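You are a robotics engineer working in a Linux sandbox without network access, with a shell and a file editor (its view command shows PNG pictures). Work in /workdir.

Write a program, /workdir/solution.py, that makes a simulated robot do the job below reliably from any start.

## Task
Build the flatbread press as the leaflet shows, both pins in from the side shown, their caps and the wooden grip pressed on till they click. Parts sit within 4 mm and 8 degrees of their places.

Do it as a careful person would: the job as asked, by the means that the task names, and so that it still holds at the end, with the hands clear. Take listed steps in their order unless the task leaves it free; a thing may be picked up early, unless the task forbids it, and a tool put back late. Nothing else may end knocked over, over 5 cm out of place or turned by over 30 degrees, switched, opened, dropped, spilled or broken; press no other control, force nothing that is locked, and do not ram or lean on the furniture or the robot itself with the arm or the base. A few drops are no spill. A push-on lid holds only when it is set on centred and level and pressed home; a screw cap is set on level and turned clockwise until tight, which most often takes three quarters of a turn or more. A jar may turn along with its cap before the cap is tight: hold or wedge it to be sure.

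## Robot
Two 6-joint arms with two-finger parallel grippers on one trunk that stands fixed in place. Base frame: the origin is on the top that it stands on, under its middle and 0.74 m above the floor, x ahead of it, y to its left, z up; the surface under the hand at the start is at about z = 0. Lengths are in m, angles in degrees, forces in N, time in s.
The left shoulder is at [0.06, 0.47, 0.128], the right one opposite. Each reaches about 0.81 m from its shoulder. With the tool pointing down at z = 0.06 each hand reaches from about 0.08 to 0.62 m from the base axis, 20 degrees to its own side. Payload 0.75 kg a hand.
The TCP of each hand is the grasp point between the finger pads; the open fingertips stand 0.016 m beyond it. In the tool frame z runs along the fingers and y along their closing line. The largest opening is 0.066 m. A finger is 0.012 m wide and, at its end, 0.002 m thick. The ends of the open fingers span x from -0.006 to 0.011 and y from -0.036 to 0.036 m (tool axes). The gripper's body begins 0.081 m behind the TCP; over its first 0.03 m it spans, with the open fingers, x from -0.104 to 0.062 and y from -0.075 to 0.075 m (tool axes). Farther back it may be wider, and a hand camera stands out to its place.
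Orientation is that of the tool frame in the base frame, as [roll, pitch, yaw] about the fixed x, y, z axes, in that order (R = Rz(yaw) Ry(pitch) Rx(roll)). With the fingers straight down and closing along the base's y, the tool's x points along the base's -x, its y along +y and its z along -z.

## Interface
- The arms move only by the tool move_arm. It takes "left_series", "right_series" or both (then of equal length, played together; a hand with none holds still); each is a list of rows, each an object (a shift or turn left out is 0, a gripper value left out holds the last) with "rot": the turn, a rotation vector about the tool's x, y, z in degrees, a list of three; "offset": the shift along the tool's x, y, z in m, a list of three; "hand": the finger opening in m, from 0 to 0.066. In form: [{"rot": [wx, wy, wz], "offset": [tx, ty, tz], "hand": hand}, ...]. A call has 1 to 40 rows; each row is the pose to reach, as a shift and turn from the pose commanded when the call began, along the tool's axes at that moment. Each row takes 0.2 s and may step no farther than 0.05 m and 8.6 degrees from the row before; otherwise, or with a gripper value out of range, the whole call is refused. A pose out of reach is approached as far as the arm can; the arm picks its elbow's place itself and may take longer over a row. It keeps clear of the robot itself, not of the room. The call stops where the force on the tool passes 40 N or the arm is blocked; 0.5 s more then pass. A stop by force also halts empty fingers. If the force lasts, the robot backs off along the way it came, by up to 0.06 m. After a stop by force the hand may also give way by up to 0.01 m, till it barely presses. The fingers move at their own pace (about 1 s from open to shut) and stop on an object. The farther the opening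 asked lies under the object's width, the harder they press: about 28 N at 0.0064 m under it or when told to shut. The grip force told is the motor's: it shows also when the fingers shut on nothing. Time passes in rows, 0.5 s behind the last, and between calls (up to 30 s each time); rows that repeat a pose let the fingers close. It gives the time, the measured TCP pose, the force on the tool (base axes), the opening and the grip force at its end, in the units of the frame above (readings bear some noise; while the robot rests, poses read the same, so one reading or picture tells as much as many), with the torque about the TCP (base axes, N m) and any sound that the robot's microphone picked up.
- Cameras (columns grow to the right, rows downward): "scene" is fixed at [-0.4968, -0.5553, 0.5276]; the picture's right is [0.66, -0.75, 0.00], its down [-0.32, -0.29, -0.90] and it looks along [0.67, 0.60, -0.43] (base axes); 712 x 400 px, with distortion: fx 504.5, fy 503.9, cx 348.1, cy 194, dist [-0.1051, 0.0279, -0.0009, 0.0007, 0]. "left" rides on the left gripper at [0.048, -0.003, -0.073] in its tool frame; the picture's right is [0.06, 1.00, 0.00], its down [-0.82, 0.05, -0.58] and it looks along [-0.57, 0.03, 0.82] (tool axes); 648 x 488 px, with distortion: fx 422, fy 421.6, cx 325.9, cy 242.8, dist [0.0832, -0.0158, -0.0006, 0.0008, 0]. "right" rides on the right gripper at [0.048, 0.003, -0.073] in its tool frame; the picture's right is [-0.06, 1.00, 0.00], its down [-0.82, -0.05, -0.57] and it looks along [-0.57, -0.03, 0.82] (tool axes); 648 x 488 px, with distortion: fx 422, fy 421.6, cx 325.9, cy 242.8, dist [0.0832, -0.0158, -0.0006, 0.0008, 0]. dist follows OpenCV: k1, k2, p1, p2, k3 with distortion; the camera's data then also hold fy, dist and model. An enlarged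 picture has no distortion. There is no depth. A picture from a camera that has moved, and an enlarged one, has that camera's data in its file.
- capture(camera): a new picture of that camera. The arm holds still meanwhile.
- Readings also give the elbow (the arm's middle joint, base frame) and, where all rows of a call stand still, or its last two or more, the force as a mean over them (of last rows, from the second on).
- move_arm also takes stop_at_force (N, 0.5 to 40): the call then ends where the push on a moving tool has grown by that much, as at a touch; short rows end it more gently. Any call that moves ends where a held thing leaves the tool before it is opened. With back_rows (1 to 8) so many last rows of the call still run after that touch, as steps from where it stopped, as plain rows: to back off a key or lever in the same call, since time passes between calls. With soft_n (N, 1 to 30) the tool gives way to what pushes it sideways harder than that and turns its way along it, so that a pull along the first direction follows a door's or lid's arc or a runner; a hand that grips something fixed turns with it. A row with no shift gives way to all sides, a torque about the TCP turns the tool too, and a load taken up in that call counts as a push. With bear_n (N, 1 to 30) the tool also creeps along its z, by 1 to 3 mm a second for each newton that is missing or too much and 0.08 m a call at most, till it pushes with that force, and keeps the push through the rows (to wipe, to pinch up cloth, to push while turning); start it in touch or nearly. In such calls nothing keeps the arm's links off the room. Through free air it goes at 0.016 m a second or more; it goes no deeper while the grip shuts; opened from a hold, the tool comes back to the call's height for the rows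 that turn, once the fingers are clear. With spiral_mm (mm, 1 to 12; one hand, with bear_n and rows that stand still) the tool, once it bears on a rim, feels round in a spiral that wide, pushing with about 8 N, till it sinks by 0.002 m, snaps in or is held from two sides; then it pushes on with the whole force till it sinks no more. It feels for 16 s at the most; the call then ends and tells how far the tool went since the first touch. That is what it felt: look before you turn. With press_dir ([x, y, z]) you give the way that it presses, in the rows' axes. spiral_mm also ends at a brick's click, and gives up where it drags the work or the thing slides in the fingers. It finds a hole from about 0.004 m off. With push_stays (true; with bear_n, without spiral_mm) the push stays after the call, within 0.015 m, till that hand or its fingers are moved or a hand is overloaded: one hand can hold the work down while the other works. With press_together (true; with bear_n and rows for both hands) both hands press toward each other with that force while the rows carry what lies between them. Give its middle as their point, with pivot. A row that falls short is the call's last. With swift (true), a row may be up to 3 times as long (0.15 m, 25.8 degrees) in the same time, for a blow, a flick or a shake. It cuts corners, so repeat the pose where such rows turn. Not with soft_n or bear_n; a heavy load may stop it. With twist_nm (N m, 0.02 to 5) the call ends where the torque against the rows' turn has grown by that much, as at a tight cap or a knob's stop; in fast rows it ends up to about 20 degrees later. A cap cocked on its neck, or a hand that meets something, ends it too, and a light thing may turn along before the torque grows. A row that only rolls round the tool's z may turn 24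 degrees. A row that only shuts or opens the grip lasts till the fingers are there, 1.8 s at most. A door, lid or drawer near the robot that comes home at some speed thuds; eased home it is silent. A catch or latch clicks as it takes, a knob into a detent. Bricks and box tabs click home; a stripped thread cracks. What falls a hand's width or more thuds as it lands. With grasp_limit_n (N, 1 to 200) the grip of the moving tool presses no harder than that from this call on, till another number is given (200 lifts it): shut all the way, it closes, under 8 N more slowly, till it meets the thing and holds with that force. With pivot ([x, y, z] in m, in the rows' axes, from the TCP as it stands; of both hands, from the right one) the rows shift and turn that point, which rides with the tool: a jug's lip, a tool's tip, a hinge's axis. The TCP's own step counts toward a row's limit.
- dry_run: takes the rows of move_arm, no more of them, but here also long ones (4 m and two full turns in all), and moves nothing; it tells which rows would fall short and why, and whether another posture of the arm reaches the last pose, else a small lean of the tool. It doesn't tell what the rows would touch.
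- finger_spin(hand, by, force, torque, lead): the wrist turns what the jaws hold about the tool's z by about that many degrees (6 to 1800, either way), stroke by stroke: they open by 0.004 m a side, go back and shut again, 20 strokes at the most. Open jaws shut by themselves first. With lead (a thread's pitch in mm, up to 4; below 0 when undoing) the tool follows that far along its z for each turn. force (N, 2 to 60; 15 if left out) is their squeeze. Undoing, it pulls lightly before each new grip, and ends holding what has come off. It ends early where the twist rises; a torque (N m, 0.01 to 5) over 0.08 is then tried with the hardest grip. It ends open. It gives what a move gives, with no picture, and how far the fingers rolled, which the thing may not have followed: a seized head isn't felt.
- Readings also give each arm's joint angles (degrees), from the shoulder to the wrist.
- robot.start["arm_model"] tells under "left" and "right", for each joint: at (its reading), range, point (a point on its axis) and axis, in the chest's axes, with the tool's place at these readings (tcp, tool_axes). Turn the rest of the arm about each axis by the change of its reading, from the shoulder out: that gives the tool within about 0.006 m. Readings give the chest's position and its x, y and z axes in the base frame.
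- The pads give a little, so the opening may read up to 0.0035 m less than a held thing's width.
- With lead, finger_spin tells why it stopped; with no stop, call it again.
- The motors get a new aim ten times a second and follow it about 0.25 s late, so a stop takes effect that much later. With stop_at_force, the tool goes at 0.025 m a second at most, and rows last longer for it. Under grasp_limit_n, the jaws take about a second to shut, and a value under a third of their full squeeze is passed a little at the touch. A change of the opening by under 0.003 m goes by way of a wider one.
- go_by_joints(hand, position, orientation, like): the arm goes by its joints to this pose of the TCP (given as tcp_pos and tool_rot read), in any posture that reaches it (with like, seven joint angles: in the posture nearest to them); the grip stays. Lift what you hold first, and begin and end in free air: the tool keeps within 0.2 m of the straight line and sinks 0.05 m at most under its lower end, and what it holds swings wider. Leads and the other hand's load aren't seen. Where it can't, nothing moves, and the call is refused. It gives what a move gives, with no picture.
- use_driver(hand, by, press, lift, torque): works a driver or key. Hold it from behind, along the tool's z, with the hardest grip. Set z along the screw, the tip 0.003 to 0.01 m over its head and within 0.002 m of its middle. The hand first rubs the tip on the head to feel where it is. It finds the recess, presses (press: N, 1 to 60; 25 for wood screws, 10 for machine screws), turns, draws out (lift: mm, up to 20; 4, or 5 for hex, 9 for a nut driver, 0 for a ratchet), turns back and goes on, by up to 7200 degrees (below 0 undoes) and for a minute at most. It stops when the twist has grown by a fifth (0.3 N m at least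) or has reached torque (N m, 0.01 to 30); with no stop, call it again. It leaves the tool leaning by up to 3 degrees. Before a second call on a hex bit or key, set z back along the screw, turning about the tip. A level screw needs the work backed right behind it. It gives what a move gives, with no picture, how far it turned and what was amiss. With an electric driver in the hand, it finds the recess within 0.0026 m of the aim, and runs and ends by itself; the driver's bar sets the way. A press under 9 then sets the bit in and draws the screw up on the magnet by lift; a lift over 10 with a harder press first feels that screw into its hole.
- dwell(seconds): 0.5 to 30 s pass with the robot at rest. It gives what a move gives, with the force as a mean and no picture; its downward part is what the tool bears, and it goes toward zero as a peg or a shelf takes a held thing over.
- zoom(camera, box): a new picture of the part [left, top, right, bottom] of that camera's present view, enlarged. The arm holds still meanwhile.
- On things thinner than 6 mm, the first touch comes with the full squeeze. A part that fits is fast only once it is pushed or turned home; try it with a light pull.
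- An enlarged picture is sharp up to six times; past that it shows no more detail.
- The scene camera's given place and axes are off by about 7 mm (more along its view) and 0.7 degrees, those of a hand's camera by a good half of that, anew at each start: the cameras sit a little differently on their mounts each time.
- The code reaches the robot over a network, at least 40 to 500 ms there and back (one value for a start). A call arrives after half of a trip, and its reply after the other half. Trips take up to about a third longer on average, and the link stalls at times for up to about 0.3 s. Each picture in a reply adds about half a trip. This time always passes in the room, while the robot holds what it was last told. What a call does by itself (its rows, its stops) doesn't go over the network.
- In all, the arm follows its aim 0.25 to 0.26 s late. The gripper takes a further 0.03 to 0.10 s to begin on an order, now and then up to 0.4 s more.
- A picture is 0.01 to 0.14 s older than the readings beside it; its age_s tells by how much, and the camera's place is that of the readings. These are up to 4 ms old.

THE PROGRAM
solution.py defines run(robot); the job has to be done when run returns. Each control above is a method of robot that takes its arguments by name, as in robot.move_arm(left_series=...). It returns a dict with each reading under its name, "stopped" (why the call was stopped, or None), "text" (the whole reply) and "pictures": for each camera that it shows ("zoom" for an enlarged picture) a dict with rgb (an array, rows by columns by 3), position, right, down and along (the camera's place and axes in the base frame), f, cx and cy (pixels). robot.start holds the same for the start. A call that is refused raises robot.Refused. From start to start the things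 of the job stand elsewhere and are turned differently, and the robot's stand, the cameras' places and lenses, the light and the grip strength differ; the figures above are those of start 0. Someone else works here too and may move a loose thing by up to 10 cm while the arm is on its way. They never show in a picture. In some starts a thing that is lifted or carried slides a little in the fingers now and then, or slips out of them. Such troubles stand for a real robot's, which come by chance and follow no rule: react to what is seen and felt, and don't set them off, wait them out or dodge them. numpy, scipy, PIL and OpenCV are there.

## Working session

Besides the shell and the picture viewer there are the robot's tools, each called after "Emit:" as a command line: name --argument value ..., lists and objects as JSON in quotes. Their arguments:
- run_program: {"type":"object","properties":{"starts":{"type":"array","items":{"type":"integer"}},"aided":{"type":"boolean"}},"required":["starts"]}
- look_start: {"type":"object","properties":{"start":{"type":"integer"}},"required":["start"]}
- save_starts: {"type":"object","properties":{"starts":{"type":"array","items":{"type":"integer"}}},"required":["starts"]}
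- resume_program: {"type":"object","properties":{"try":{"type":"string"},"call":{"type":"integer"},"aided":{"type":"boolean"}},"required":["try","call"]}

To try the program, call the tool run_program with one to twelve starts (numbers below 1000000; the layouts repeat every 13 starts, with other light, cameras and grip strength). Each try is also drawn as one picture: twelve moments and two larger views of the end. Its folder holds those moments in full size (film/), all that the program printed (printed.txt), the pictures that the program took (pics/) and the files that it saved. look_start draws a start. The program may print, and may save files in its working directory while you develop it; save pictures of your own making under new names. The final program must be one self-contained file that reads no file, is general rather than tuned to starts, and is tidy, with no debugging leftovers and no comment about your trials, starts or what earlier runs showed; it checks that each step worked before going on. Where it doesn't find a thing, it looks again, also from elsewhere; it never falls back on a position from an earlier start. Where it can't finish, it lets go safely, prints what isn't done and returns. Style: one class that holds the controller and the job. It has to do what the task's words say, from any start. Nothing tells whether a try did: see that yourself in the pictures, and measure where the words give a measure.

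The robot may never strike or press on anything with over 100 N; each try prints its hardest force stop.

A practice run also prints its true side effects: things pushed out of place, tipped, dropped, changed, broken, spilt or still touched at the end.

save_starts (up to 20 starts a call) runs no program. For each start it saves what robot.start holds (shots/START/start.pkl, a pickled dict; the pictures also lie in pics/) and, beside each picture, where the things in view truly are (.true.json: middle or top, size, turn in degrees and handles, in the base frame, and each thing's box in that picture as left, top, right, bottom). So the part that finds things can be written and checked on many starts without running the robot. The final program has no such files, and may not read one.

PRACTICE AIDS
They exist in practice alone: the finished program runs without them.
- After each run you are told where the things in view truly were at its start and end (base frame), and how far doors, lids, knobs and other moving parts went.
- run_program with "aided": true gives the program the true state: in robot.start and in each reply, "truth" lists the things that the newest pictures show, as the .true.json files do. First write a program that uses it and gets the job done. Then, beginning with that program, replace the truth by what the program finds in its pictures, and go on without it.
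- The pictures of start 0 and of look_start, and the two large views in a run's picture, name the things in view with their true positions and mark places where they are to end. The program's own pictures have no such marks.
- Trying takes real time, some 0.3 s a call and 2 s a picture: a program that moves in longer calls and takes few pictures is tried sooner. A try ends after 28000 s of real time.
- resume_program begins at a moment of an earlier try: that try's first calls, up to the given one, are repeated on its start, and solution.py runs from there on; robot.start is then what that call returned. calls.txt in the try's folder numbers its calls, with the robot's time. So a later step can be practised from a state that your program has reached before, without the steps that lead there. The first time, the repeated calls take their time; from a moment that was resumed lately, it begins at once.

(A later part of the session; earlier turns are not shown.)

```bash
cd /workdir; cat src/h_site.py; cat dev/load.py
```

```text
    # ------------------------------------------------------------ where the press is built

    def worker(self, name):
        """The arm that mounts a part: the caps and the plate are left to the arm on the far side from the pins."""
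        pins = self.arms[int(self.places["rest"][1, 3] < 0)]
        return self.other(pins) if name == "plate" or "cap" in name else pins

    def margins(self, arm, name, bases, hands, opening, held=None):
        """For each place of the base and each pose of the hand at it, how freely the arm gets there when it is a part's turn."""
        joints, free = self.solve(arm, (bases[:, None] @ hands).reshape(-1, 4, 4))
        ghost = Bag(**{**vars(arm), "load": None if held is None else name, "hold": held})
        for batch in np.array_split(np.flatnonzero(free > 0), (free > 0).sum() // 200 + 1):
            if len(batch):
                room = self.clearance(ghost, joints[batch], opening, 8, ("table",), PARTS[:PARTS.index(name) + 1], [])
                free[batch] = np.minimum(2 * free[batch], room)
        return free.reshape(len(bases), -1)

    def ways(self, name, bases, grasps):
        """The margins with which a part can be mounted, for each place of the base, each grasp and each roll."""
        arm, how, result = self.worker(name), handling(name), []
        seats = np.array([SEATS[name] @ turn("x", roll) for roll in how.rolls])
        if "cap" in name:
            braces = np.array([SEATS[MATES[name][0]] @ brace for _, brace in BRACES])
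            backed = self.margins(self.other(arm), name, bases, braces, NARROW)
        for chosen in grasps:
            ends = [self.margins(arm, name, bases, seats @ short_of(name, distance) @ chosen, kind(name).width, inv(chosen))
                    for distance in (0, how.mouth + 14)]
            if "cap" in name:
                between_hands = np.array([gap(GRIPPER, hand, apply(braces, GRIPPER.skin).reshape(-1, 3)).reshape(len(braces), -1).min(1)
                                          for hand in seats @ chosen]) / MM
                ends.append(np.minimum(backed[:, None], 1.5 * between_hands).max(2))
            result.append(np.min(ends, 0))
        return np.stack(result, 1)

    def rate(self, bases, least=0):
        """The margins with which all that is left can be mounted at places of the base; those under the least are rough."""
        rating = np.full(len(bases), 26.0)
        for name in ("high pin", "low pin", "grip", "lever", "plate", "high cap", "low cap"):
            alive = rating > least
            if alive.any() and name not in self.mounted:
                grasps = grasps_of(name)[{"pin": slice(2, 3), "cap": slice(1, 2)}.get(name.split()[-1], slice(4))]
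                rating[alive] = np.minimum(rating[alive], self.ways(name, bases[alive], grasps).max((1, 2)))
        return rating

    def distances(self, height):
        """A function that tells how many mm points lie from the nearest thing, the press aside, that reaches a height."""
        grid = np.mgrid[-60:120, -90:90].transpose(1, 2, 0).reshape(-1, 2) * 5 * MM
        things = [(self.stand, EYE)] + [(kind(name).form, T) for name, T in self.places.items() if name not in ("base", *self.mounted)]
        free = np.min([gap(form, T, np.c_[grid, np.full(len(grid), height)]) for form, T in things], 0) > 3 * MM
        table = 5 * cv2.distanceTransform(free.reshape(180, 180).astype(np.uint8), cv2.DIST_L2, cv2.DIST_MASK_PRECISE)
        return lambda points: sample(table, (points[..., 1::-1] - grid[0, ::-1]) / (5 * MM))

    def elbow_room(self, distances, bases, overhang=-60):
        """Free mm round the base at each of its places, which must also keep it on the table."""
        points = apply(bases, np.array([(0, 0, 0), (FORK, 0, 0), (-FORK, 0, 0)]) * MM)
        edge = -(points[..., :2] @ self.table[:, :2].T + self.table[:, 2]).max(-1) / MM
        return np.minimum(distances(points) - (80, 24, 24), edge - (60, overhang, overhang)).min(1)

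    def sites(self):
        """The nearest places of the base that suit the job even if they are missed a little, and their margin."""
        bases = np.array([on_table(x, y, yaw) for x in np.arange(0.14, 0.31, 0.02) for y in np.arange(-0.12, 0.13, 0.02)
                          for yaw in range(0, 360, 10)])
        bases = bases[np.argsort(np.sum(apart(self.places["base"], bases), 0))]
        room = self.elbow_room(self.distances(0.012), bases, 5)
        misses = np.array([shift(x, y) @ turn("z", yaw) for x, y, yaw in ((6, 6, 4), (6, -6, -4), (-6, 6, -4), (-6, -6, 4))])
        for least in (22, 15, 8):
            roomy, found = bases[room > least + 4], []
            for batch in np.array_split(roomy, len(roomy) // 80 + 1):
                good = batch[self.rate(batch, least) > least][:8]
                shaken = self.rate((good[:, None] @ misses).reshape(-1, 4, 4), least - 4)
                found += list(good[shaken.reshape(-1, 4).min(1) > least - 4])
                if len(found) > 7:
                    break
            if len(found) > 1:
                return np.array(found), least
        raise RuntimeError("there is no room to build the press")

    def strokes_to(self, sites, barred):
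        """A cheap row of strokes (fork, degrees, mm) that drags the base to one of the sites, not begun by a barred fork."""
        low, tall, start = self.distances(0.012), self.distances(0.11), self.places["base"]
        moves = [(end, *move) for end in (1, -1) for move in ((10, 0), (-10, 0), (0, 14), (0, -14))]
        steps, ends = np.array([stroke(*move) for move in moves]), np.array([move[0] for move in moves])
        need, yaws = min(14, self.elbow_room(low, start[None])[0] - 2), np.array([yaw_of(site) for site in sites])
        queue, seen = [(0, 0, 0, start, [])], set()
        while queue:
            _, _, cost, base, done = heappop(queue)
            key = (*(base[:2, 3] / (8 * MM)).round(), round(yaw_of(base) / 10), done and done[-1][0] or 0)
            if key in seen:
                continue
            seen.add(key)
            turns, distance = np.abs(wrap(yaws - yaw_of(base))), norm(sites[:, :2, 3] - base[:2, 3], axis=1) / MM
            if done and ((turns < 6) & (distance < 8)).any():
                return done
            room = self.elbow_room(low, base @ steps)
            forks = (base @ np.concatenate([steps, [EYE] * 8]) @ np.c_[np.r_[ends, ends] * FORK * MM, np.zeros((16, 2)), np.ones(16)][..., None])
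            handy = tall(forks[None, :, :, 0]).reshape(2, 8).min(0)
            for k in np.flatnonzero((room > need) & (handy > 72)):
                if done or ends[k] not in barred:
                    change = 0 if done and done[-1] == moves[k] else 1 if done and done[-1][0] == ends[k] else 5
                    total = cost + 1 + change + max(0, 28 - room[k]) / 8 + max(0, 95 - handy[k]) / 15
                    heappush(queue, (total + 1.5 * np.maximum(turns / 10, distance / 14).min(), len(seen) * 8 + k, total,
                                     base @ steps[k], done + [moves[k]]))
        raise RuntimeError("the base can't be brought to a place where the press can be built")

    def drag(self, strokes):
        """Takes the base by a fork, and does as many of the first strokes as one grasp allows; tells whether it did any."""
        end, best = strokes[0][0], (0,)
        strokes = list(takewhile(lambda move: move[0] == end, strokes))[:8]
        course = np.array(list(accumulate([stroke(*move) for move in strokes], np.matmul, initial=self.places["base"])))
        for arm, heading, tilt in product(self.arms, (0, 180), (0, 15, -15)):
            chosen = grasp((end * FORK, 0, 32 if end > 0 else 48), heading, tilt)
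            joints, free = self.solve(arm, course @ chosen)
            room = np.minimum(2 * free, self.clearance(arm, joints, 50, 8, ("table",), ("base",)))
            count = len(list(takewhile(bool, (room > 10) & (np.abs(np.diff(joints, axis=0, prepend=joints[:1])).max(1) < 1)))) - 1
            if count > 0 and self.access(arm, "base", [chosen])[0] > 8:
                best = max(best, (count + min(room[:count + 1].min(), 30) / 15 - abs(tilt) / 20, count, arm, chosen), key=lambda option: option[0])
        if not best[0]:
            return False
        _, count, arm, chosen = best
        if self.take(arm, "base", chosen):
            for move, same in groupby(strokes[:count]):
                self.haul(arm, end, *np.multiply(move[1:], len(list(same))))
            self.release(arm)
        self.inspect(arm, "base")
        self.park(arm)
        return True

    def set_base(self):
        """Drags the base till it stands where both arms can do all the steps."""
        sites, margin = self.sites()
        barred = []
        for attempt in range(14):
            base = self.places["base"][None]
            if min(self.rate(base)[0], self.elbow_room(self.distances(0.012), base, 0)[0]) > margin * (0.85 - attempt / 30):
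                return
            strokes = self.strokes_to(sites, barred)
            barred = [] if self.drag(strokes) else barred + [strokes[0][0]]
        raise RuntimeError("the base doesn't come to its place")
import glob
exec(compile(''.join(open(f).read() for f in sorted(glob.glob('/workdir/src/*.py'))),'all','exec'))
exec(open('/workdir/dev/dbg.py').read())
cv2.setNumThreads(1)
class Rec:
    """Counts calls and keeps the last truth."""
    def __init__(s,robot,n=0):
        s.r=robot; s.start=robot.start; s.n=n; s.Refused=robot.Refused; s.truth=robot.start.get('truth'); s.last=robot.start; s.t=0; s.all_truth={}
    def __getattr__(s,name):
        def call(**kw):
            r=getattr(s.r,name)(**kw); s.n+=1
            if r.get('pictures'):
                s.truth=r.get('truth')
                for t in s.truth or []:
                    two=t['name'] in('hinge pin','pin cap')
                    s.all_truth[t['name'],tuple(np.round(np.array(t['centre'])*50)) if two else 0]=t
            if 't' in r: s.t=r['t']; s.last=r
            if r.get('stopped'): print('   #%d stopped: %s'%(s.n,r['stopped']))
            for l in r['text'].split('\n'):
                if any(w in l.lower() for w in('sound','heard','click','thud')): print('   #%d %s'%(s.n,l))
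            return r
        return call
class Dev(PressBuilder):
    """Saves overlays and checkpoints."""
    quiet=False
    def snap(s,im,tag):
        os.makedirs('ov',exist_ok=True); cv2.putText(im,'#%d %s'%(s.robot.n,tag),(5,18),0,0.55,(255,255,0),2); cv2.imwrite('ov/%04d_%s.jpg'%(s.robot.n,tag.split()[0]),im[...,::-1],[1,92])
    def dump(s,tag,*args):
        import gzip
        os.makedirs('ov',exist_ok=True); pickle.dump(args,gzip.open('ov/%04d_%s.pkl.gz'%(s.robot.n,tag),'wb',1))
    def shoot(s,arm,*a):
        v=super().shoot(arm,*a); told=s.__dict__.setdefault('told',[])
        for t in (s.robot.truth or []) if not s.floor else []:
            k={'press base':'base','press plate':'plate','press lever':'lever','hinge pin':'pin','pin cap':'cap','wooden grip':'grip'}.get(t['name'])
            if not k: continue
            mid={'base':(0,0,33),'plate':(15.4,0,13),'lever':(112.4,0,0),'pin':(27,0,0)}.get(k,(0,0,0)); c=np.array(t['centre'])
            mine=[T for n,T in s.places.items() if n.split()[-1]==k]+[s.tool(a)@a.hold for a in s.arms if a.load and a.load.split()[-1]==k]
            d=min([norm(apply(T,np.array(mid)*MM)-c) for T in mine]+[1])
            if d>0.012 and not any(k==k2 and norm(c-c2)<0.005 for k2,c2 in told): told.append((k,c)); s.log('TRUTH',k,'off %.0f'%(d/MM),{x:y for x,y in t.items() if x not in('name','box')})
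        return v
    def hunt(s,view,name,*a,**k):
        f=super().hunt(view,name,*a,**k)
        if f and s.table is not None and s.floor==0: s.snap(draw(view,{view.rig:EYE,name:f.seen}),'%s %.2f %.2f'%(name.replace(' ','_'),f.match,f.share))
        return f
    def fit_scene(s,poses,views,ties,needed):
        try: fit=super().fit_scene(poses,views,ties,needed)
        except RuntimeError:
            s.dump('scene',poses,views,ties,needed)
            s.snap(np.hstack([cv2.resize(draw(v,poses),(648,488)) for v in views]),'lost'); raise
        s.last_match=' | '.join(' '.join('%.2f(%d)'%(match(fit,v,*g),sum(fit.counts[v.rig,n][1] for n in g)) for g in needed) for v in views)
        s.snap(np.hstack([cv2.resize(draw(v,fit.poses),(648,488)) for v in views]),'watch '+s.last_match)
        return fit
    def log(s,*a): print('#%d'%s.robot.n,*a,flush=True)
    def look(s,arm,helper,span=85):
        e,short=super().look(arm,helper,span); a=Rotation.from_matrix((inv(s.seat(arm.load))@s.tool(arm)@arm.hold)[:3,:3]).as_euler('xyz',degrees=True)
        s.log('   look',e.round(1),a.round(1),s.last_match); return e,short
    def drag(s,strokes):
        s.log('drag',fmt(s.places['base']),[(k[0],k[1]*n,k[2]*n) for k,n in ((k,len(list(g))) for k,g in groupby(strokes))]); r=super().drag(strokes); s.log(' ->',r,fmt(s.places['base'])); return r
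    def take(s,arm,name,chosen):
        r=super().take(arm,name,chosen); s.log('take',arm.hand,name,r,'%.1f'%arm.width,fmt(arm.hold) if r else ''); return r
    def back_out(s,arm): s.log('BACK OUT',arm.load); super().back_out(arm)
    def press(s,arm,*a):
        s.log('press',s.miss(arm.load,s.tool(arm)@arm.hold)[0].round(1)); super().press(arm,*a)
    def mount(s,name):
        s.log('== mount',name,'t=%.0f cpu=%.0f'%(s.robot.t,time.process_time())); super().mount(name); s.state()
    def judge(s,counts,names):
        s.log('judge',*['%s %.2f(%d) %s'%(n,counts[n][0]/max(1,counts[n][1]),counts[n][1],s.miss(n,s.places[n])[0].round(1)) for n in names],'swing %.1f'%s.swing() if 'lever' in s.mounted else ''); super().judge(counts,names)
    def let_go(s):
        import traceback; s.log('LET GO',[a.load for a in s.arms]); super().let_go()
    def review(s): s.log('review'); super().review()
    def search(s,name,near=None):
        known=name in s.places
        if not known: s.log('SEARCH',name,near)
        super().search(name,near)
        if not known: s.log(' found',name,fmt(s.places[name]))
    def gauge_joints(s,sights):
        r=super().gauge_joints(sights); s.log('gauge',len(sights),r.round(1)); return r
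    def survey(s):
        s.log('survey t=%.0f cpu=%.0f'%(s.robot.t,time.process_time())); super().survey(); s.log(*['%s %s'%(n,fmt(T)) for n,T in s.places.items()]); s.save('survey')
    def sites(s):
        r=super().sites(); s.log('sites',len(r[0]),r[1],'cpu=%.0f'%time.process_time()); return r
    def set_base(s): super().set_base(); s.save('site')
    def inspect(s,arm,name):
        T=s.places[name]; super().inspect(arm,name); d=apart(T,s.places[name])
        if d[0]>4: s.log('inspect',name,'moved %.0f mm %.0f deg'%d)
    def attend(s,*a):
        r=super().attend(*a)
        if r is None: s.log('NO HELPER')
        return r
    def build(s):
        import resource
        super().build(); s.log('end t=%.0f cpu=%.0f rss=%d'%(s.robot.t,time.process_time(),resource.getrusage(0).ru_maxrss/1024))
    def state(s):
        s.log('state','base',fmt(s.places['base']),*['%s %s'%(n,fmt(inv(s.places['base']@SEATS[n]@shift(*handling(n).nose))@s.places[n]@shift(*handling(n).nose))) for n in s.mounted[-2:]])
    def true(s,name):
        c=[(apart(Q,s.places[name])[0],k,Q) for k,(n,Q) in enumerate(true_poses(s.robot.truth)) if n==name.split()[-1]]
        return min(c)[2] if c else EYE*np.nan
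    def truth_of(s,arm,target,nose):
        ts=true_poses(s.robot.truth); B=[T for k,T in ts if k=='base']; want=s.tool(arm)@arm.hold
        P=sorted([T for k,T in ts if k==arm.load.split()[-1]],key=lambda T:apart(T,want)[0])
        return 'true '+fmt(inv(B[0]@target@nose)@P[0]@nose) if B and P else ''
    def report(s,tag):
        out=[]
        for n,T in s.places.items():
            c=[(apart(Q,T),Q) for k,Q in s.truths() if k==n.split()[-1]]
            if c: d,Q=min(c,key=lambda x:x[0][0]); out.append('%s %.0f/%.0f'%(n,*d))
        print('#%d t=%.0f %s:'%(s.robot.n,s.robot.t,tag),', '.join(out))
    def truths(s): return true_poses(s.robot.all_truth.values())
    def save(s,tag):
        d={k:v for k,v in s.__dict__.items() if k not in('robot','views')}
        pickle.dump((s.robot.n,{k:v for k,v in s.robot.start.items()},d),open('ck_%s.pkl'%tag,'wb')); print('checkpoint',tag,'call',s.robot.n)
def resume(robot,path,cls=Dev):
    n,start,d=pickle.load(open('/workdir/runs/'+path,'rb')); r=Rec(robot,n); r.start=start
    b=cls.__new__(cls); b.__dict__.update(d); b.robot=r; b.views=[]
    for a in b.arms: a.__dict__.setdefault('bias',EYE); a.__dict__.setdefault('drag',None)
    b.time=0; b.__dict__.setdefault('lost',{})
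    return b
def show(b,arm,target,tag='',match=None):
    nose=shift(*handling(arm.load).nose); e=inv(target@nose)@b.held(arm)@nose
    print('  #%d %s'%(b.robot.n,tag),fmt(e),'F',(inv(b.places['base']@target)[:3,:3]@arm.force).round(1),('hold '+fmt(arm.hold)+' base '+fmt(b.places['base'])+' '+' '.join('%.2f'%v for v in match.values() if v)) if match else '')
    return e
```

```bash
cd /workdir; cat src/i_steps.py
```

```text
    # ------------------------------------------------------------ mounting

    def seat(self, name, short=0):
        """Where a part belongs on its mate as that was last seen, or so many mm short of that."""
        return self.places[MATES[name][0]] @ MATES[name][1] @ short_of(name, short)

    def miss(self, name, place):
        """How far the nose of a part at this place is off its seat: in mm along the part's axes, and along its way in."""
        nose = np.array(handling(name).nose) * MM
        error = (apply(inv(self.seat(name)) @ place, nose) - nose) / MM
        return error, -error @ handling(name).axis

    def pick(self, arm, name):
        """Takes a loose part with a grasp that also suits its seat, and lifts it."""
        grasps = grasps_of(name)
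        seated = self.ways(name, self.places["base"][None], grasps)[0].max(1)
        for _ in range(5):
            self.inspect(arm, name)
            margins = np.minimum(self.access(arm, name, grasps), seated)
            best = np.argmax(np.minimum(margins, 22) - 2 * np.arange(len(grasps)))
            if margins[best] < 4:
                raise RuntimeError(f"the {name} lies where it can't be taken")
            if self.take(arm, name, grasps[best]):
                self.homes.setdefault(name, self.places.pop(name))
                self.rise(arm, 45, 10)
                self.check_load(arm)
                return
        raise RuntimeError(f"the {name} can't be picked up")

    def attend(self, helper, arm, roll):
        """Sets the idle hand's camera where it will see the other hand's load go in; gives that hand, or None."""
        name, how = arm.load, handling(arm.load)
        places = np.array([self.seat(name, short) @ roll for short in (0, how.mouth, how.mouth + 28)])
        postures = self.solve(arm, places @ inv(arm.hold))[0]
        limbs = [limb for joints in postures for limb in self.limbs(arm, joints, arm.width)]
        focus = apply(places[1], np.array(how.nose) * MM)

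        def sees(_, joints):
            eye = (self.tool(helper, joints) @ helper.mount)[:3, 3]
            screens = [(self.stand, EYE)] + [limb for limb in limbs if limb[0] is not kind(name).form]
            return (self.clearance(helper, joints, OPEN, partner=limbs)[0] > 22
                    and not any(hidden(form, apply(inv(T), eye), apply(inv(T), [focus]), 2 * MM)[0] for form, T in screens))

        headings = yaw_of(places[0]) + how.heading + np.array((90, 120, 140, -90, -120, -140))
        if any(self.face(helper, focus, distance, (headings, 12), sees) for distance in (0.17, 0.25)):
            self.watch(helper, focus, 150)
            return helper
        return None

    def look(self, arm, helper, span=85):
        """Looks where the load meets its mate, and tells how far it is off its seat."""
        name, how = arm.load, handling(arm.load)
        self.check_load(arm)
        self.watch(arm, apply(self.seat(name, min(how.mouth, 35)), np.array(how.nose) * MM), span, helper,
                   [mate for mate in self.mounted if mate == MATES[name][0]])
        return self.miss(name, self.tool(arm) @ arm.hold)

    def nudge(self, arm, short, point):
        """One fine step that brings a point of the load (mm) to where it is when the load is so far short of its seat."""
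        point = np.array(point) * MM
        self.inch(arm, apply(arm.hold, point), apply(self.seat(arm.load, short), point))
        return self.miss(arm.load, self.tool(arm) @ arm.hold)

    def centre(self, arm, helper, short, sight):
        """Corrects till the pictures show the nose within sight of its line, about so far short of its seat."""
        looked, (error, _) = True, self.look(arm, helper)
        for attempt in range(16):
            if (np.abs(error) * (1 - np.abs(handling(arm.load).axis)) < np.multiply(sight, 1 + attempt / 30)).all():
                if looked:
                    return True
                looked, (error, _) = True, self.look(arm, helper)
            else:
                looked, (error, _) = False, self.nudge(arm, short + 0.5 - attempt / 12, handling(arm.load).nose)
        return False

    def line_up(self, arm, helper, roll):
        """Turns the load true, well before its mate, and then brings its nose up to the mouth."""
        name, how = arm.load, handling(arm.load)
        for attempt in range(5):
            self.settle(arm, self.seat(name, how.mouth + 14) @ roll @ inv(arm.hold), 2, apply(arm.hold, np.array(how.nose) * MM))
            self.look(arm, helper, 125)
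            distance, angle = apart(self.seat(name, how.mouth + 14) @ roll @ shift(*how.nose), self.tool(arm) @ arm.hold @ shift(*how.nose))
            if distance < 4 and angle < 1.2 + 0.3 * attempt:
                break
        for short in (10, 7, 5, 3.5):
            self.nudge(arm, how.mouth + short, how.nose)
        return self.centre(arm, helper, how.mouth + 2.8, how.sight)

    def slide_in(self, arm, helper):
        """Leads the lined-up load in by small steps; tells whether it got to its stop."""
        how, stalls = handling(arm.load), 0
        seen = self.miss(arm.load, self.tool(arm) @ arm.hold)[1]
        self.nudge(arm, how.mouth - 2, how.nose)
        while True:
            short = self.look(arm, helper)[1]
            if short < how.stop + 1:
                return True
            stalls, seen = stalls + 1 if short > min(seen - 1.5, how.mouth - 0.7) else 0, short
            if stalls > 1:
                return False
            for _ in range(1 if stalls else 2):
                aim = max(short - 3.7, how.stop)
                short = self.nudge(arm, aim, how.nose if short > how.mouth - 1 else how.tail)[1]
                if short > aim + 1.2 or short < how.stop + 1:
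                    break

    def back_out(self, arm):
        """Draws the load back along its way in, till it is clear of its mate."""
        how = handling(arm.load)
        for short in np.arange(self.miss(arm.load, self.tool(arm) @ arm.hold)[1] + 4, how.mouth + 12, 5):
            self.nudge(arm, short, how.tail)

    def brace(self, arm, pin):
        """Sets the fingertips behind a pin's head, and pushes it in if it is far out; gives the point of the hand that bears on it."""
        def hand(k, short):
            return inv(arm.bias) @ self.seat(pin, short) @ BRACES[k][1]

        short = self.miss(pin, self.places[pin])[1]
        joints, free = self.solve(arm, np.array([hand(k, back) for back in (0, short + 25) for k in range(len(BRACES))]))
        room = np.minimum(2 * free, self.clearance(arm, joints, NARROW, 12, (pin,))).reshape(2, -1).min(0)
        k = np.argmax(np.minimum(room, 22) - 0.3 * np.arange(len(BRACES)))
        if room[k] < 5:
            raise RuntimeError(f"the {pin} can't be backed")
        tip = BRACES[k][0]
        self.travel(arm, joints[len(BRACES) + k], NARROW)
        self.settle(arm, hand(k, short + 14), 2, tip)
        if self.other(arm).load:
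            self.look(self.other(arm), arm, 110)
        else:
            self.watch(arm, self.places[pin][:3, 3], 110, None, [pin])
        short = self.miss(pin, self.places[pin])[1]
        for back in np.arange(1, short + 11, 3)[::-1]:
            self.inch(arm, tip, apply(hand(k, back + 1), tip))
        return tip

    def press(self, arm, forces, backer=None, tip=None):
        """Pushes the load home, against the other hand if one is given, harder step by step till it is heard to snap on."""
        way = self.seat(arm.load)[:3, 0]
        pushers = [(arm, arm.hold[:3, 3], way)] + ([(backer, tip, -way)] if backer else [])
        lines = [apply(self.tool(hand), point) for hand, point, _ in pushers]
        for rise in np.diff(forces, prepend=0):
            aims = []
            for (hand, point, push), line_ in zip(pushers, lines):
                drift = apply(self.tool(hand), point) - line_
                righted = solve_joints(hand.chain, pose(way * (way @ drift) - drift) @ forward(hand.chain, hand.aim)[0], hand.aim)[0]
                aims.append((hand, (righted + self.lean(hand, hand.joints, rise * push, point))[None]))
            if self.snapped or not self.send(aims, 2, rest=1):
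                break
        self.relax(*[hand for hand, _, _ in pushers])
        if backer:
            self.glide(backer, pose(way * 0.02) @ self.tool(backer))
        if not self.snapped:
            raise RuntimeError(f"the {arm.load} doesn't snap on")

    def swing(self):
        """How many mm the lever's free end lies beside the middle of the low fork."""
        return apply(inv(self.places["base"]) @ self.places["lever"], (2 * FORK * MM, 0, 0))[1] / MM

    def straighten(self, arm, helper):
        """Swings the lever to the middle of the press, by the grip that the hand holds."""
        for _ in range(8):
            self.look(arm, helper)
            if abs(self.swing()) < 0.6:
                break
            point = arm.hold[:3, 3]
            self.inch(arm, point, apply(self.tool(arm), point) - self.places["base"][:3, 1] * 1.2 * self.swing() * MM)
        self.relax(arm)

    def mount(self, name):
        """Brings one part to its seat, leaves it there, and checks it."""
        arm, how = self.worker(name), handling(name)
        idle = self.other(arm)
        self.pick(arm, name)
        arm.bias = idle.bias = EYE
        margins = self.ways(name, self.places["base"][None], [inv(arm.hold)])[0, 0]
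        roll = turn("x", how.rolls[np.argmax(np.minimum(margins, 24) - np.abs(how.rolls) / 8)])
        helper = self.attend(idle, arm, roll)
        self.travel(arm, self.solve(arm, self.seat(name, how.mouth + 28) @ roll @ inv(arm.hold))[0])
        for _ in range(4):
            if self.line_up(arm, helper, roll) and (self.slide_in(arm, helper) or self.snapped):
                break
            self.back_out(arm)
        else:
            raise RuntimeError(f"the {name} doesn't go in")
        if name in ("plate", "lever"):
            self.centre(arm, helper, how.stop, (0.7, 1.2, 9))
            self.nudge(arm, 0, how.nose)
        elif "cap" in name:
            self.relax(arm)
            self.press(arm, (3, 6, 8, 10, 12, 14, 16, 18), idle, self.brace(idle, MATES[name][0]))
        elif name == "grip":
            self.press(arm, (1, 2, 3, 4, 5, 6, 8, 10, 12))
            self.straighten(arm, helper)
        self.release(arm)
        self.mounted.append(name)
        self.judge(self.watch(arm, apply(self.seat(name), np.array(how.tail) * MM), 110, helper, [name]), [name])
        self.park(arm)
        self.park(idle)

    # ------------------------------------------------------------ checking and setting right

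    def judge(self, counts, names):
        """Strikes those of the named parts off the mounted ones that the last pictures didn't show in their seats."""
        for name in names:
            hits, total = counts[name]
            if total > 15 and hits < 0.5 * total:
                self.lost[name] = self.places.pop(name)[:3, 3] * (1, 1, 0)
            elif (np.abs(self.miss(name, self.places[name])[0]) < handling(name).fit).all() or "pin" in name:
                continue
            self.mounted.remove(name)
            raise RuntimeError(f"the {name} isn't in its seat")

    def review(self):
        """Looks at the press anew from end to end, and sets right what has only shifted."""
        arm = self.worker("plate")
        self.inspect(arm, "base")
        arm.bias = self.other(arm).bias = EYE
        self.places.update({name: self.places["base"] @ SEATS[name] for name in self.mounted})
        for end, names in ((-FORK, ("high cap", "high pin", "lever")), (FORK + 15, ("grip", "low cap", "low pin", "lever", "plate"))):
            names, focus = [name for name in names if name in self.mounted], apply(self.places["base"], (end * MM, 0, 0.05))
            if names and self.face(arm, focus, 0.2, (yaw_of(self.places["base"]) + np.array((0, 180)), -25)):
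                self.judge(self.watch(arm, focus, 150, None, names), names)
        for pin in ("low pin", "high pin"):
            if pin in self.mounted and self.miss(pin, self.places[pin])[1] > handling(pin).fit[0]:
                self.park(arm)
                self.brace(self.worker(pin), pin)
                self.glide(self.worker(pin), pose(self.seat(pin)[:3, 0] * -0.02) @ self.tool(self.worker(pin)))
                self.watch(self.worker(pin), self.places[pin][:3, 3], 110, None, [pin])
                self.park(self.worker(pin))
        if "grip" in self.mounted and abs(self.swing()) > 2:
            self.park(arm)
            arm = self.worker("grip")
            grasps = grasps_of("grip")
            if self.take(arm, "grip", grasps[self.access(arm, "grip", grasps).argmax()]):
                self.mounted.remove("grip")
                self.snapped = True
                self.straighten(arm, None)
                self.release(arm)
                self.mounted.append("grip")
        self.park(arm)

    def let_go(self):
        """Frees both hands without harm to the parts, and parks them."""
        for arm in sorted(self.arms, key=lambda arm: bool(arm.load)):
            name = arm.load
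            if name and arm.width < kind(name).width - 7:
                self.check_load(arm)
            if name == "base" or name and self.snapped:
                self.release(arm)
                self.mounted += [name] * (name != "base")
            elif name:
                error, short = self.miss(name, self.tool(arm) @ arm.hold)
                if norm(error) < handling(name).mouth + 10:
                    self.back_out(arm)
                self.put_back(arm)
            elif self.clearance(arm, arm.joints)[0] < 15:
                self.glide(arm, self.tool(arm) @ shift(z=-35))
            self.park(arm)

    def build(self):
        """Does the whole job; after a mishap it frees the hands, looks at everything anew and goes on from there."""
        shaken, done = False, False
        for _ in range(10):
            try:
                if shaken:
                    self.let_go()
                if self.floor:
                    self.calibrate()
                    self.survey()
                for name in PARTS:
                    self.search(name, self.lost.get(name))
                if shaken:
                    self.review()
                if apart(self.places["plate"], self.places["base"])[0] > 60:
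                    self.set_base()
                for name in PARTS[1:]:
                    if name not in self.mounted:
                        self.snapped = False
                        self.mount(name)
                        if "pin" in name and self.miss(name, self.places[name])[1] > handling(name).fit[0]:
                            self.review()
                self.review()
                done = True
                break
            except (RuntimeError, np.linalg.LinAlgError, self.robot.Refused) as trouble:
                print(f"Trouble: {trouble}.")
                shaken = True
        if done:
            print("The press is built.")
            return
        try:
            self.let_go()
        except (RuntimeError, self.robot.Refused) as trouble:
            print(f"Trouble: {trouble}.")
        print("Not done:", ", ".join(name for name in PARTS[1:] if name not in self.mounted) or "the last check")
```

```bash
cd /workdir/runs; for s in 26 27 28 29 30 31 32 33 34 35 36 37; do echo "=========== $s"; grep -nE "Trouble|TRUTH|stopped|BACK OUT|moved|NO HELPER|thud|end t=" 032_start$s/printed.txt | cut -c1-210 | head -12; done; ls 032_start26
```

```text
=========== 26
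11:#101 TRUTH base off 19 {'centre': [0.248, 0.029, 0.033], 'size': [0.16, 0.217, 0.066], 'yaw': 153.0, 'tilt': 0, 'foot_top_z': [0.0, 0.066]}
12:#101 inspect base moved 17 mm 4 deg
51:#287 BACK OUT low cap
62:Trouble: the low cap isn't in its seat.
68:#349 TRUTH cap off 327 {'centre': [0.231, -0.07, 0.033], 'size': [0.021, 0.021, 0.018], 'yaw': 65.0, 'tilt': 90, 'foot_top_z': [0.022, 0.045]}
71:Trouble: the low cap is not found.
81:Trouble: the low cap is not found.
87:Trouble: the plate isn't in its seat.
93:#572 TRUTH pin off 12 {'centre': [0.198, -0.047, 0.034], 'size': [0.02, 0.02, 0.07], 'yaw': -121.0, 'tilt': 90, 'foot_top_z': [0.022, 0.046]}
94:#572 TRUTH cap off 32 {'centre': [0.227, -0.063, 0.034], 'size': [0.021, 0.021, 0.018], 'yaw': -120.0, 'tilt': 90, 'foot_top_z': [0.021, 0.047]}
96:#584 TRUTH cap off 27 {'centre': [0.235, -0.058, 0.035], 'size': [0.021, 0.021, 0.018], 'yaw': -117.0, 'tilt': 90, 'foot_top_z': [0.021, 0.048]}
98:#596 TRUTH base off 12 {'centre': [0.258, 0.047, 0.033], 'size': [0.16, 0.217, 0.066], 'yaw': 153.0, 'tilt': 0, 'foot_top_z': [0.0, 0.066]}
=========== 27
16:#105 BACK OUT plate
42:#222 TRUTH cap off 13 {'centre': [0.327, -0.256, 0.01], 'size': [0.021, 0.021, 0.018], 'yaw': 167.0, 'tilt': 90, 'foot_top_z': [-0.004, 0.023]}
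44:#237 TRUTH cap off 12 {'centre': [0.327, -0.257, 0.056], 'size': [0.021, 0.021, 0.018], 'yaw': 168.0, 'tilt': 90, 'foot_top_z': [0.042, 0.07]}
68:#345 TRUTH pin off 205 {'centre': [0.292, 0.326, 0.016], 'size': [0.02, 0.02, 0.07], 'yaw': 180.0, 'tilt': 90, 'foot_top_z': [0.004, 0.028]}
122:#577 end t=871 cpu=158 rss=239
=========== 28
10:#123 TRUTH base off 13 {'centre': [0.221, -0.025, 0.033], 'size': [0.16, 0.217, 0.066], 'yaw': 66.0, 'tilt': 0, 'foot_top_z': [0.0, 0.066]}
11:#123 inspect base moved 5 mm 1 deg
15:#140 inspect base moved 6 mm 1 deg
61:#362 TRUTH lever off 12 {'centre': [0.127, 0.142, 0.051], 'size': [0.016, 0.016, 0.246], 'yaw': 98.0, 'tilt': 90, 'foot_top_z': [0.043, 0.059]}
62:#367 TRUTH lever off 13 {'centre': [0.211, 0.004, 0.092], 'size': [0.016, 0.016, 0.246], 'yaw': 48.0, 'tilt': 90, 'foot_top_z': [0.083, 0.1]}
73:#402 inspect high pin moved 5 mm 0 deg
79:Trouble: the high pin can't be picked up.
90:Trouble: the high pin can't be picked up.
99:   #862 stopped: stopped in row 1 (left hand): the force on the tool passed its limit at 44 N (the readings are from after the stop); the commanded pose is now the measured one
101:#867 inspect high pin moved 4 mm 8 deg
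103:Trouble: the high pin can't be picked up.
114:Trouble: the high pin can't be picked up.
=========== 29
7:Trouble: the high pin is not found.
13:Trouble: the high pin is not found.
19:Trouble: the high pin is not found.
25:Trouble: the high pin is not found.
31:Trouble: the high pin is not found.
37:Trouble: the high pin is not found.
43:Trouble: the high pin is not found.
49:Trouble: the high pin is not found.
55:Trouble: the high pin is not found.
61:Trouble: the high pin is not found.
64:#912 end t=2269 cpu=810 rss=564
=========== 30
9:#67 inspect base moved 5 mm 1 deg
74:Trouble: the right hand can't reach where it has to go.
78:Trouble: the plate isn't in its seat.
82:#393 TRUTH base off 1000 {'centre': [0.214, 0.081, 0.033], 'size': [0.16, 0.217, 0.066], 'yaw': -149.0, 'tilt': 0, 'foot_top_z': [0.0, 0.066]}
87:#402 TRUTH plate off 1000 {'centre': [0.222, 0.067, 0.033], 'size': [0.152, 0.182, 0.026], 'yaw': -148.0, 'tilt': 0, 'foot_top_z': [0.02, 0.046]}
99:Trouble: the plate can't be made out.
118:Trouble: the plate can't be made out.
137:Trouble: the plate can't be made out.
156:Trouble: the plate can't be made out.
175:Trouble: the plate can't be made out.
192:Trouble: the plate can't be made out.
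211:Trouble: the plate can't be made out.
=========== 31
9:#72 TRUTH base off 13 {'centre': [0.157, 0.122, 0.033], 'size': [0.16, 0.217, 0.066], 'yaw': 147.0, 'tilt': 0, 'foot_top_z': [0.0, 0.066]}
10:#72 inspect base moved 10 mm 5 deg
14:#94 TRUTH base off 23 {'centre': [0.19, 0.103, 0.033], 'size': [0.16, 0.217, 0.066], 'yaw': -176.0, 'tilt': 0, 'foot_top_z': [0.0, 0.066]}
15:#94 inspect base moved 25 mm 4 deg
19:#113 inspect base moved 5 mm 2 deg
48:#234 BACK OUT low pin
61:#281 BACK OUT low pin
70:#313 BACK OUT low pin
79:#346 BACK OUT low pin
80:Trouble: the low pin doesn't go in.
82:#352 BACK OUT low pin
84:#368 inspect base moved 9 mm 2 deg
=========== 32
5:Trouble: the high pin is not found.
27:#223 BACK OUT plate
46:#299 BACK OUT low pin
70:#401 BACK OUT low cap
95:Trouble: the high pin lies where it can't be taken.
101:Trouble: the high pin lies where it can't be taken.
107:Trouble: the high pin lies where it can't be taken.
113:Trouble: the high pin lies where it can't be taken.
118:Trouble: the plate isn't in its seat.
125:#563 TRUTH plate off 1000 {'centre': [0.235, 0.085, 0.033], 'size': [0.152, 0.182, 0.026], 'yaw': 142.0, 'tilt': 0, 'foot_top_z': [0.02, 0.046]}
126:Trouble: the plate is not found.
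129:Trouble: the plate is not found.
=========== 33
11:#95 TRUTH base off 12 {'centre': [0.212, 0.142, 0.033], 'size': [0.16, 0.217, 0.066], 'yaw': 94.0, 'tilt': 0, 'foot_top_z': [0.0, 0.066]}
12:#95 inspect base moved 5 mm 1 deg
15:#99 TRUTH base off 74 {'centre': [0.141, 0.176, 0.033], 'size': [0.16, 0.217, 0.066], 'yaw': 92.0, 'tilt': 0, 'foot_top_z': [0.0, 0.066]}
19:#105 inspect base moved 77 mm 1 deg
23:#124 inspect base moved 8 mm 1 deg
27:#145 TRUTH base off 26 {'centre': [0.252, 0.102, 0.033], 'size': [0.16, 0.217, 0.066], 'yaw': -170.0, 'tilt': 0, 'foot_top_z': [0.0, 0.066]}
28:#145 inspect base moved 24 mm 4 deg
74:#348 TRUTH plate off 15 {'centre': [0.255, 0.086, 0.033], 'size': [0.152, 0.182, 0.026], 'yaw': -169.0, 'tilt': 0, 'foot_top_z': [0.02, 0.046]}
76:Trouble: the lever slipped out of the fingers.
78:   #358 stopped: stopped in row 1 (right hand): the held thing left the tool; the commanded pose is now the measured one
80:#364 TRUTH lever off 1000 {'centre': [0.215, -0.08, 0.008], 'size': [0.016, 0.016, 0.246], 'yaw': -91.0, 'tilt': 90, 'foot_top_z': [0.0, 0.016]}
86:#392 TRUTH lever off 13 {'centre': [0.213, -0.087, 0.047], 'size': [0.016, 0.016, 0.246], 'yaw': -93.0, 'tilt': 90, 'foot_top_z': [0.039, 0.055]}
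=========== 34
40:   #220 stopped: stopped in row 3 (right hand): the force on the tool passed its limit at 40 N (the readings are from after the stop); the commanded pose is now the measured one
70:Trouble: the high pin can't be picked up.
75:Trouble: the low pin isn't in its seat.
78:#445 TRUTH pin off 346 {'centre': [0.182, -0.021, 0.033], 'size': [0.02, 0.02, 0.07], 'yaw': 51.0, 'tilt': 90, 'foot_top_z': [0.022, 0.045]}
79:Trouble: the low pin is not found.
82:Trouble: the low pin is not found.
85:Trouble: the low pin is not found.
88:Trouble: the low pin is not found.
91:Trouble: the low pin is not found.
94:Trouble: the low pin is not found.
97:Trouble: the low pin is not found.
100:Trouble: the low pin is not found.
=========== 35
11:#100 TRUTH base off 24 {'centre': [0.257, 0.031, 0.033], 'size': [0.16, 0.217, 0.066], 'yaw': -85.0, 'tilt': 0, 'foot_top_z': [0.0, 0.066]}
12:#100 inspect base moved 22 mm 1 deg
31:   #152 stopped: stopped in row 23 (left hand): the held thing left the tool; the commanded pose is now the measured one
32:#158 TRUTH base off 69 {'centre': [0.235, 0.033, 0.033], 'size': [0.16, 0.217, 0.066], 'yaw': -83.0, 'tilt': 0, 'foot_top_z': [0.0, 0.066]}
35:#162 inspect base moved 66 mm 7 deg
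39:   #175 stopped: stopped in row 18 (left hand): the held thing left the tool; the commanded pose is now the measured one
40:#183 TRUTH base off 69 {'centre': [0.225, 0.033, 0.033], 'size': [0.16, 0.217, 0.066], 'yaw': -82.0, 'tilt': 0, 'foot_top_z': [0.0, 0.066]}
43:#187 inspect base moved 66 mm 16 deg
47:#206 TRUTH base off 23 {'centre': [0.219, 0.027, 0.033], 'size': [0.16, 0.217, 0.066], 'yaw': -89.0, 'tilt': 0, 'foot_top_z': [0.0, 0.066]}
48:#206 inspect base moved 21 mm 4 deg
128:#578 BACK OUT high cap
136:#606 BACK OUT high cap
=========== 36
9:#78 inspect base moved 6 mm 1 deg
13:#98 inspect base moved 5 mm 1 deg
17:#105 TRUTH plate off 96 {'centre': [0.173, -0.333, 0.013], 'size': [0.152, 0.182, 0.026], 'yaw': -104.0, 'tilt': 0, 'foot_top_z': [0.0, 0.026]}
21:#111 inspect plate moved 95 mm 3 deg
35:Trouble: the low pin slipped out of the fingers.
37:   #176 stopped: stopped in row 2 (left hand): the held thing left the tool; the commanded pose is now the measured one
39:#182 TRUTH pin off 67 {'centre': [0.242, 0.284, 0.018], 'size': [0.02, 0.02, 0.07], 'yaw': 52.0, 'tilt': 75, 'foot_top_z': [-0.002, 0.038]}
48:#200 inspect low pin moved 6 mm 9 deg
49:   #215 stopped: stopped in row 1 (left hand): the force on the tool passed its limit at 46 N (the readings are from after the stop); the commanded pose is now the measured one
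51:#218 TRUTH pin off 14 {'centre': [0.24, 0.278, 0.064], 'size': [0.02, 0.02, 0.07], 'yaw': 69.0, 'tilt': 74, 'foot_top_z': [0.043, 0.085]}
52:#222 TRUTH pin off 14 {'centre': [0.201, 0.088, 0.045], 'size': [0.02, 0.02, 0.07], 'yaw': 37.0, 'tilt': 68, 'foot_top_z': [0.021, 0.069]}
88:Trouble: the lever slipped out of the fingers.
=========== 37
9:#84 TRUTH base off 17 {'centre': [0.196, 0.068, 0.033], 'size': [0.16, 0.217, 0.066], 'yaw': 6.0, 'tilt': 0, 'foot_top_z': [0.0, 0.066]}
10:#84 inspect base moved 20 mm 3 deg
16:Trouble: the right hand can't reach where it has to go.
18:   #117 stopped: stopped in row 3 (right hand): the force on the tool passed its limit at 40 N (the readings are from after the stop); the commanded pose is now the measured one
19:   #118 stopped: stopped in row 3 (right hand): the force on the tool passed its limit at 47 N (the readings are from after the stop); the commanded pose is now the measured one
20:   #119 stopped: stopped in row 3 (right hand): the force on the tool passed its limit at 57 N (the readings are from after the stop); the commanded pose is now the measured one
26:#130 TRUTH plate off 1000 {'centre': [0.035, -0.289, 0.049], 'size': [0.152, 0.182, 0.026], 'yaw': -33.0, 'tilt': 36, 'foot_top_z': [-0.031, 0.129]}
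27:Trouble: the plate is not found.
30:Trouble: the plate is not found.
33:#236 TRUTH plate off 1000 {'centre': [0.033, -0.277, 0.013], 'size': [0.152, 0.182, 0.026], 'yaw': -46.0, 'tilt': 0, 'foot_top_z': [0.0, 0.026]}
44:#284 BACK OUT plate
61:Trouble: the low pin can't be picked up.
calls.txt
ck_site.pkl
ck_survey.pkl
film
film.png
ov
pics
printed.txt
solution.py
```

```bash
cd /workdir/runs; sed -n 1,70p 032_start26/printed.txt | cut -c1-220; ls 032_start26/ov | sed -n 30,70p | tr '\n' ' '
```

```text
#34 gauge 12 [0.4 0.8 1.1 0.5 0.7 0.7 0.8 0.5 1.4 0.5 1.  1.4]
#34 gauge 12 [0.4 0.8 1.1 0.5 0.7 0.7 0.8 0.5 1.4 0.5 1.  1.4]
#34 survey t=71 cpu=20
#52 SEARCH high pin None
#80  found high pin [123.0 -301.8 16.1 | -0.0 -0.0 88.7]
#80 leaflet [410.0 10.0 0.0 | 0.0 0.0 -2.0] base [226.4 34.0 0.0 | 0.0 0.0 -131.9] plate [191.6 318.1 -2.4 | -0.0 0.3 1.0] lever [71.8 -146.8 7.9 | 0.0 0.0 -8.6] low pin [58.8 -300.7 15.7 | -0.0 0.1 88.6] high pin [123.0
checkpoint survey call 80
#80 sites 12 22 cpu=97
#80 drag [226.4 34.0 0.0 | 0.0 0.0 -131.9] [(1, 0, -28), (1, 20, 0)]
#92 take left base True 40.0 [99.0 0.4 43.1 | -178.8 0.8 179.9]
#101 TRUTH base off 19 {'centre': [0.248, 0.029, 0.033], 'size': [0.16, 0.217, 0.066], 'yaw': 153.0, 'tilt': 0, 'foot_top_z': [0.0, 0.066]}
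#101 inspect base moved 17 mm 4 deg
#102  -> True [251.9 30.1 -0.8 | -0.0 0.1 -117.5]
checkpoint site call 102
#102 == mount plate t=267 cpu=100
#116 take left plate True 15.8 [12.1 -0.3 28.5 | 178.9 0.8 -179.8]
#124    look [-0.7  0.1 37.1] [-0.1  0.7 -0.4] 1.00(15) 0.97(228) | 0.90(109) 0.81(204)
#130    look [-0.3  0.1 26.8] [ 0.9 -0.4 -0.5] 1.00(31) 1.00(207) | 0.88(93) 0.87(215)
#133    look [-0.3 -0.  18.7] [ 1.  -0.5 -0.5] 1.00(41) 1.00(209) | 0.86(91) 0.89(209)
#137    look [-0.3 -0.  10.9] [ 0.9 -0.2 -0.4] 1.00(48) 1.00(213) | 0.87(100) 0.94(208)
#141    look [ 0.7 -0.2  3.4] [ 1.2 -0.2 -0.6] 1.00(55) 0.95(217) | 0.88(107) 0.94(193)
#143    look [ 0.6 -0.2  3.3] [ 1.1 -0.2 -0.5] 0.99(54) 0.98(217) | 0.87(107) 0.93(192)
#148 judge plate 0.98(410) [ 0.5 -0.6  0.5] 
#150 state base [252.0 28.7 -1.7 | -0.0 -0.6 -117.6] plate [0.5 -0.6 0.5 | -0.1 -0.2 -0.8]
#150 == mount low pin t=326 cpu=104
#161 take right low pin True 18.5 [0.6 -0.0 8.0 | -179.8 -4.4 -179.5]
#171    look [-66.6   0.5  -2.1] [-15.6   1.5  -0.5] 0.95(118) 0.91(199) | 0.95(302) 0.86(232)
#174    look [-68.2   0.5   0.7] [-14.9   0.    0. ] 0.93(111) 0.90(199) | 0.94(301) 0.86(235)
#180    look [-57.7   0.2  -0.1] [-15.    0.1  -0.1] 0.95(109) 0.93(141) | 0.95(298) 1.00(98)
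#183    look [-52.5  -0.1  -0. ] [-15.2  -0.7   0.3] 0.94(107) 0.99(129) | 0.94(296) 1.00(123)
#186    look [-50.9   0.1   0.2] [-15.4   0.2   0.2] 0.94(109) 1.00(126) | 0.96(294) 0.99(129)
#190    look [-43.7   0.1   0.9] [-15.3  -0.6   0.6] 0.93(105) 1.00(111) | 0.91(297) 0.98(154)
#194    look [-35.7  -0.1   0.9] [-15.1  -0.7   0.7] 0.95(107) 1.00(95) | 0.93(295) 0.97(141)
#197    look [-33.8   0.5   1. ] [-15.2  -0.8   0.9] 0.94(110) 0.99(92) | 0.93(288) 0.93(137)
#201    look [-25.5   0.7   0.7] [-15.3  -0.9   0.9] 0.95(109) 0.97(79) | 0.96(287) 0.97(118)
#205    look [-19.9   0.4   1.1] [-15.3  -0.8   1.3] 0.97(104) 0.93(79) | 0.97(288) 0.96(102)
#209    look [-13.4   1.2   1.4] [-15.7  -0.8   1.2] 0.96(100) 0.90(72) | 0.97(283) 0.91(113)
#213    look [-4.6  3.6  1.6] [-15.5  -1.6   3. ] 0.97(94) 0.88(88) | 0.95(276) 0.88(70)
#216    look [-3.   3.7  2. ] [-15.4  -2.    3.7] 0.98(93) 0.88(88) | 0.96(275) 0.88(62)
#220 judge low pin 0.89(295) [-4.2 -0.3 -0.2] 
#222 state base [252.1 28.3 -1.9 | 0.4 -0.0 -117.2] plate [0.1 0.6 0.2 | -0.2 -0.1 0.0] low pin [-4.2 -0.3 -0.2 | 0.0 -0.8 -0.5]
#222 == mount low cap t=404 cpu=113
#242 take left low cap True 18.5 [3.1 0.0 11.4 | -179.3 -24.3 179.1]
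#254    look [-26.4  -1.3   0.8] [29.6 -2.2  0.2] 0.83(141) 0.81(44) 0.99(125) | 0.82(339) 0.86(88) 0.97(128)
#259    look [-22.    0.8  -1.5] [29.7 -0.6 -0.8] 0.87(143) 0.94(49) 0.98(125) | 0.84(343) 0.91(88) 0.95(118)
#265    look [-11.2  -0.2   2.4] [29.5  0.8 -1.5] 0.86(121) 1.00(25) 0.99(125) | 0.88(291) 0.00(0) 0.94(91)
#273    look [-13.4  -1.1  -0.6] [29.8  0.9 -0.2] 0.89(117) 0.96(24) 0.98(125) | 0.88(293) 0.00(0) 0.94(65)
#281    look [-10.7  -0.6  -0.8] [30.   1.3 -0.8] 0.86(117) 1.00(22) 0.99(126) | 0.86(270) 1.00(17) 0.95(57)
#284    look [-8.8  0.3 -0.7] [30.1  1.3 -1.1] 0.87(130) 0.97(32) 0.99(126) | 0.90(232) 0.00(0) 0.94(50)
#287    look [-7.6 -0.3 -0.6] [29.6  1.4 -1.8] 0.86(143) 0.98(43) 0.99(125) | 0.91(219) 0.00(0) 0.94(42)
#287 BACK OUT low cap
#293    look [-25.2  -0.6  -0.2] [29.9 -0.8  0. ] 0.85(151) 0.83(50) 0.99(126) | 0.88(319) 0.94(79) 0.95(92)
#299    look [-11.4   1.5   0.9] [29.8 -1.   0.6] 0.91(137) 1.00(35) 0.99(126) | 0.91(235) 0.00(0) 0.92(58)
#304    look [-12.1  -0.3  -0.3] [29.9 -0.6  0.5] 0.90(126) 1.00(34) 0.99(125) | 0.90(233) 0.00(0) 0.95(55)
#307    look [-8.6 -0.5  0.4] [28.6 -1.   1. ] 0.85(140) 1.00(35) 0.97(125) | 0.92(222) 0.00(0) 0.97(50)
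#310    look [-7.3 -1.3  0.8] [28.8 -1.5  0.7] 0.86(153) 1.00(39) 0.94(125) | 0.90(224) 0.00(0) 0.92(44)
#313    look [-6.3  0.5 -0.6] [29.  -1.6  0.5] 0.87(156) 1.00(43) 0.93(127) | 0.94(220) 0.00(0) 0.97(35)
#320    look [-9.1 -0.  -0.1] [29.2 -1.3  1.2] 0.88(144) 0.96(45) 0.98(125) | 0.92(59) 0.84(30) 0.00(0)
#328 press [-9.2  0.  -0.1]
   #329 heard: snap
#335 judge low cap 0.98(187) [-8.2  0.4 -1.2] 
Trouble: the low cap isn't in its seat.
#335 LET GO [None, None]
#338 review
#343 judge low pin 0.90(162) [-1.6 -1.4  0.5] plate 0.81(179) [ 1.2  0.8 -0.2] 
#344 == mount low cap t=583 cpu=142
#346 SEARCH low cap [ 0.234 -0.069  0.032]
#349 TRUTH cap off 327 {'centre': [0.231, -0.07, 0.033], 'size': [0.021, 0.021, 0.018], 'yaw': 65.0, 'tilt': 90, 'foot_top_z': [0.022, 0.045]}
#357  found low cap [238.6 -57.9 10.3 | -0.0 0.3 151.6]
#359 SEARCH low cap [ 0.239 -0.058  0.01 ]
0224_low_cap.jpg 0228_low_cap.jpg 0246_watch.jpg 0254_watch.jpg 0259_watch.jpg 0265_watch.jpg 0273_watch.jpg 0281_watch.jpg 0284_watch.jpg 0287_watch.jpg 0293_watch.jpg 0299_watch.jpg 0304_watch.jpg 0307_watch.jpg 0310_watch.jpg 0313_watch.jpg 0320_watch.jpg 0335_watch.jpg 0341_base.jpg 0343_watch.jpg 0346_low_cap.jpg 0349_low_cap.jpg 0353_low_cap.jpg 0357_low_cap.jpg 0359_low_cap.jpg 0361_low_cap.jpg 0365_low_cap.jpg 0369_low_cap.jpg 0373_low_cap.jpg 0380_low_cap.jpg 0382_low_cap.jpg 0384_low_cap.jpg 0388_low_cap.jpg 0390_low_cap.jpg 0394_low_cap.jpg 0400_low_cap.jpg 0410_low_cap.jpg 0414_low_cap.jpg 0418_low_cap.jpg 0420_low_cap.jpg 0426_low_cap.jpg 
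```

```bash
cd /workdir; O=runs/032_start26/ov; python3 dev/mont.py 1 1296 $O/0313_watch.jpg $O/0320_watch.jpg $O/0335_watch.jpg $O/0343_watch.jpg; cat dev/mont.py
```

```text
import sys
from PIL import Image, ImageDraw
def mont(fs,out,cols=2,w=648):
    ims=[Image.open(f).convert('RGB') for f in fs]
    ims=[i.resize((w,int(i.height*w/i.width)),Image.LANCZOS) if i.width!=w else i for i in ims]
    h=max(i.height for i in ims); rows=(len(ims)+cols-1)//cols
    W=Image.new('RGB',(w*cols,h*rows))
    for k,(f,i) in enumerate(zip(fs,ims)):
        ImageDraw.Draw(i).text((4,4),f.split('/')[-1],fill=(255,0,255))
        W.paste(i,((k%cols)*w,(k//cols)*h))
    W.save(out)
if __name__=='__main__':
    mont(sys.argv[3:],'/tmp/m.png',int(sys.argv[1]),int(sys.argv[2]))
```

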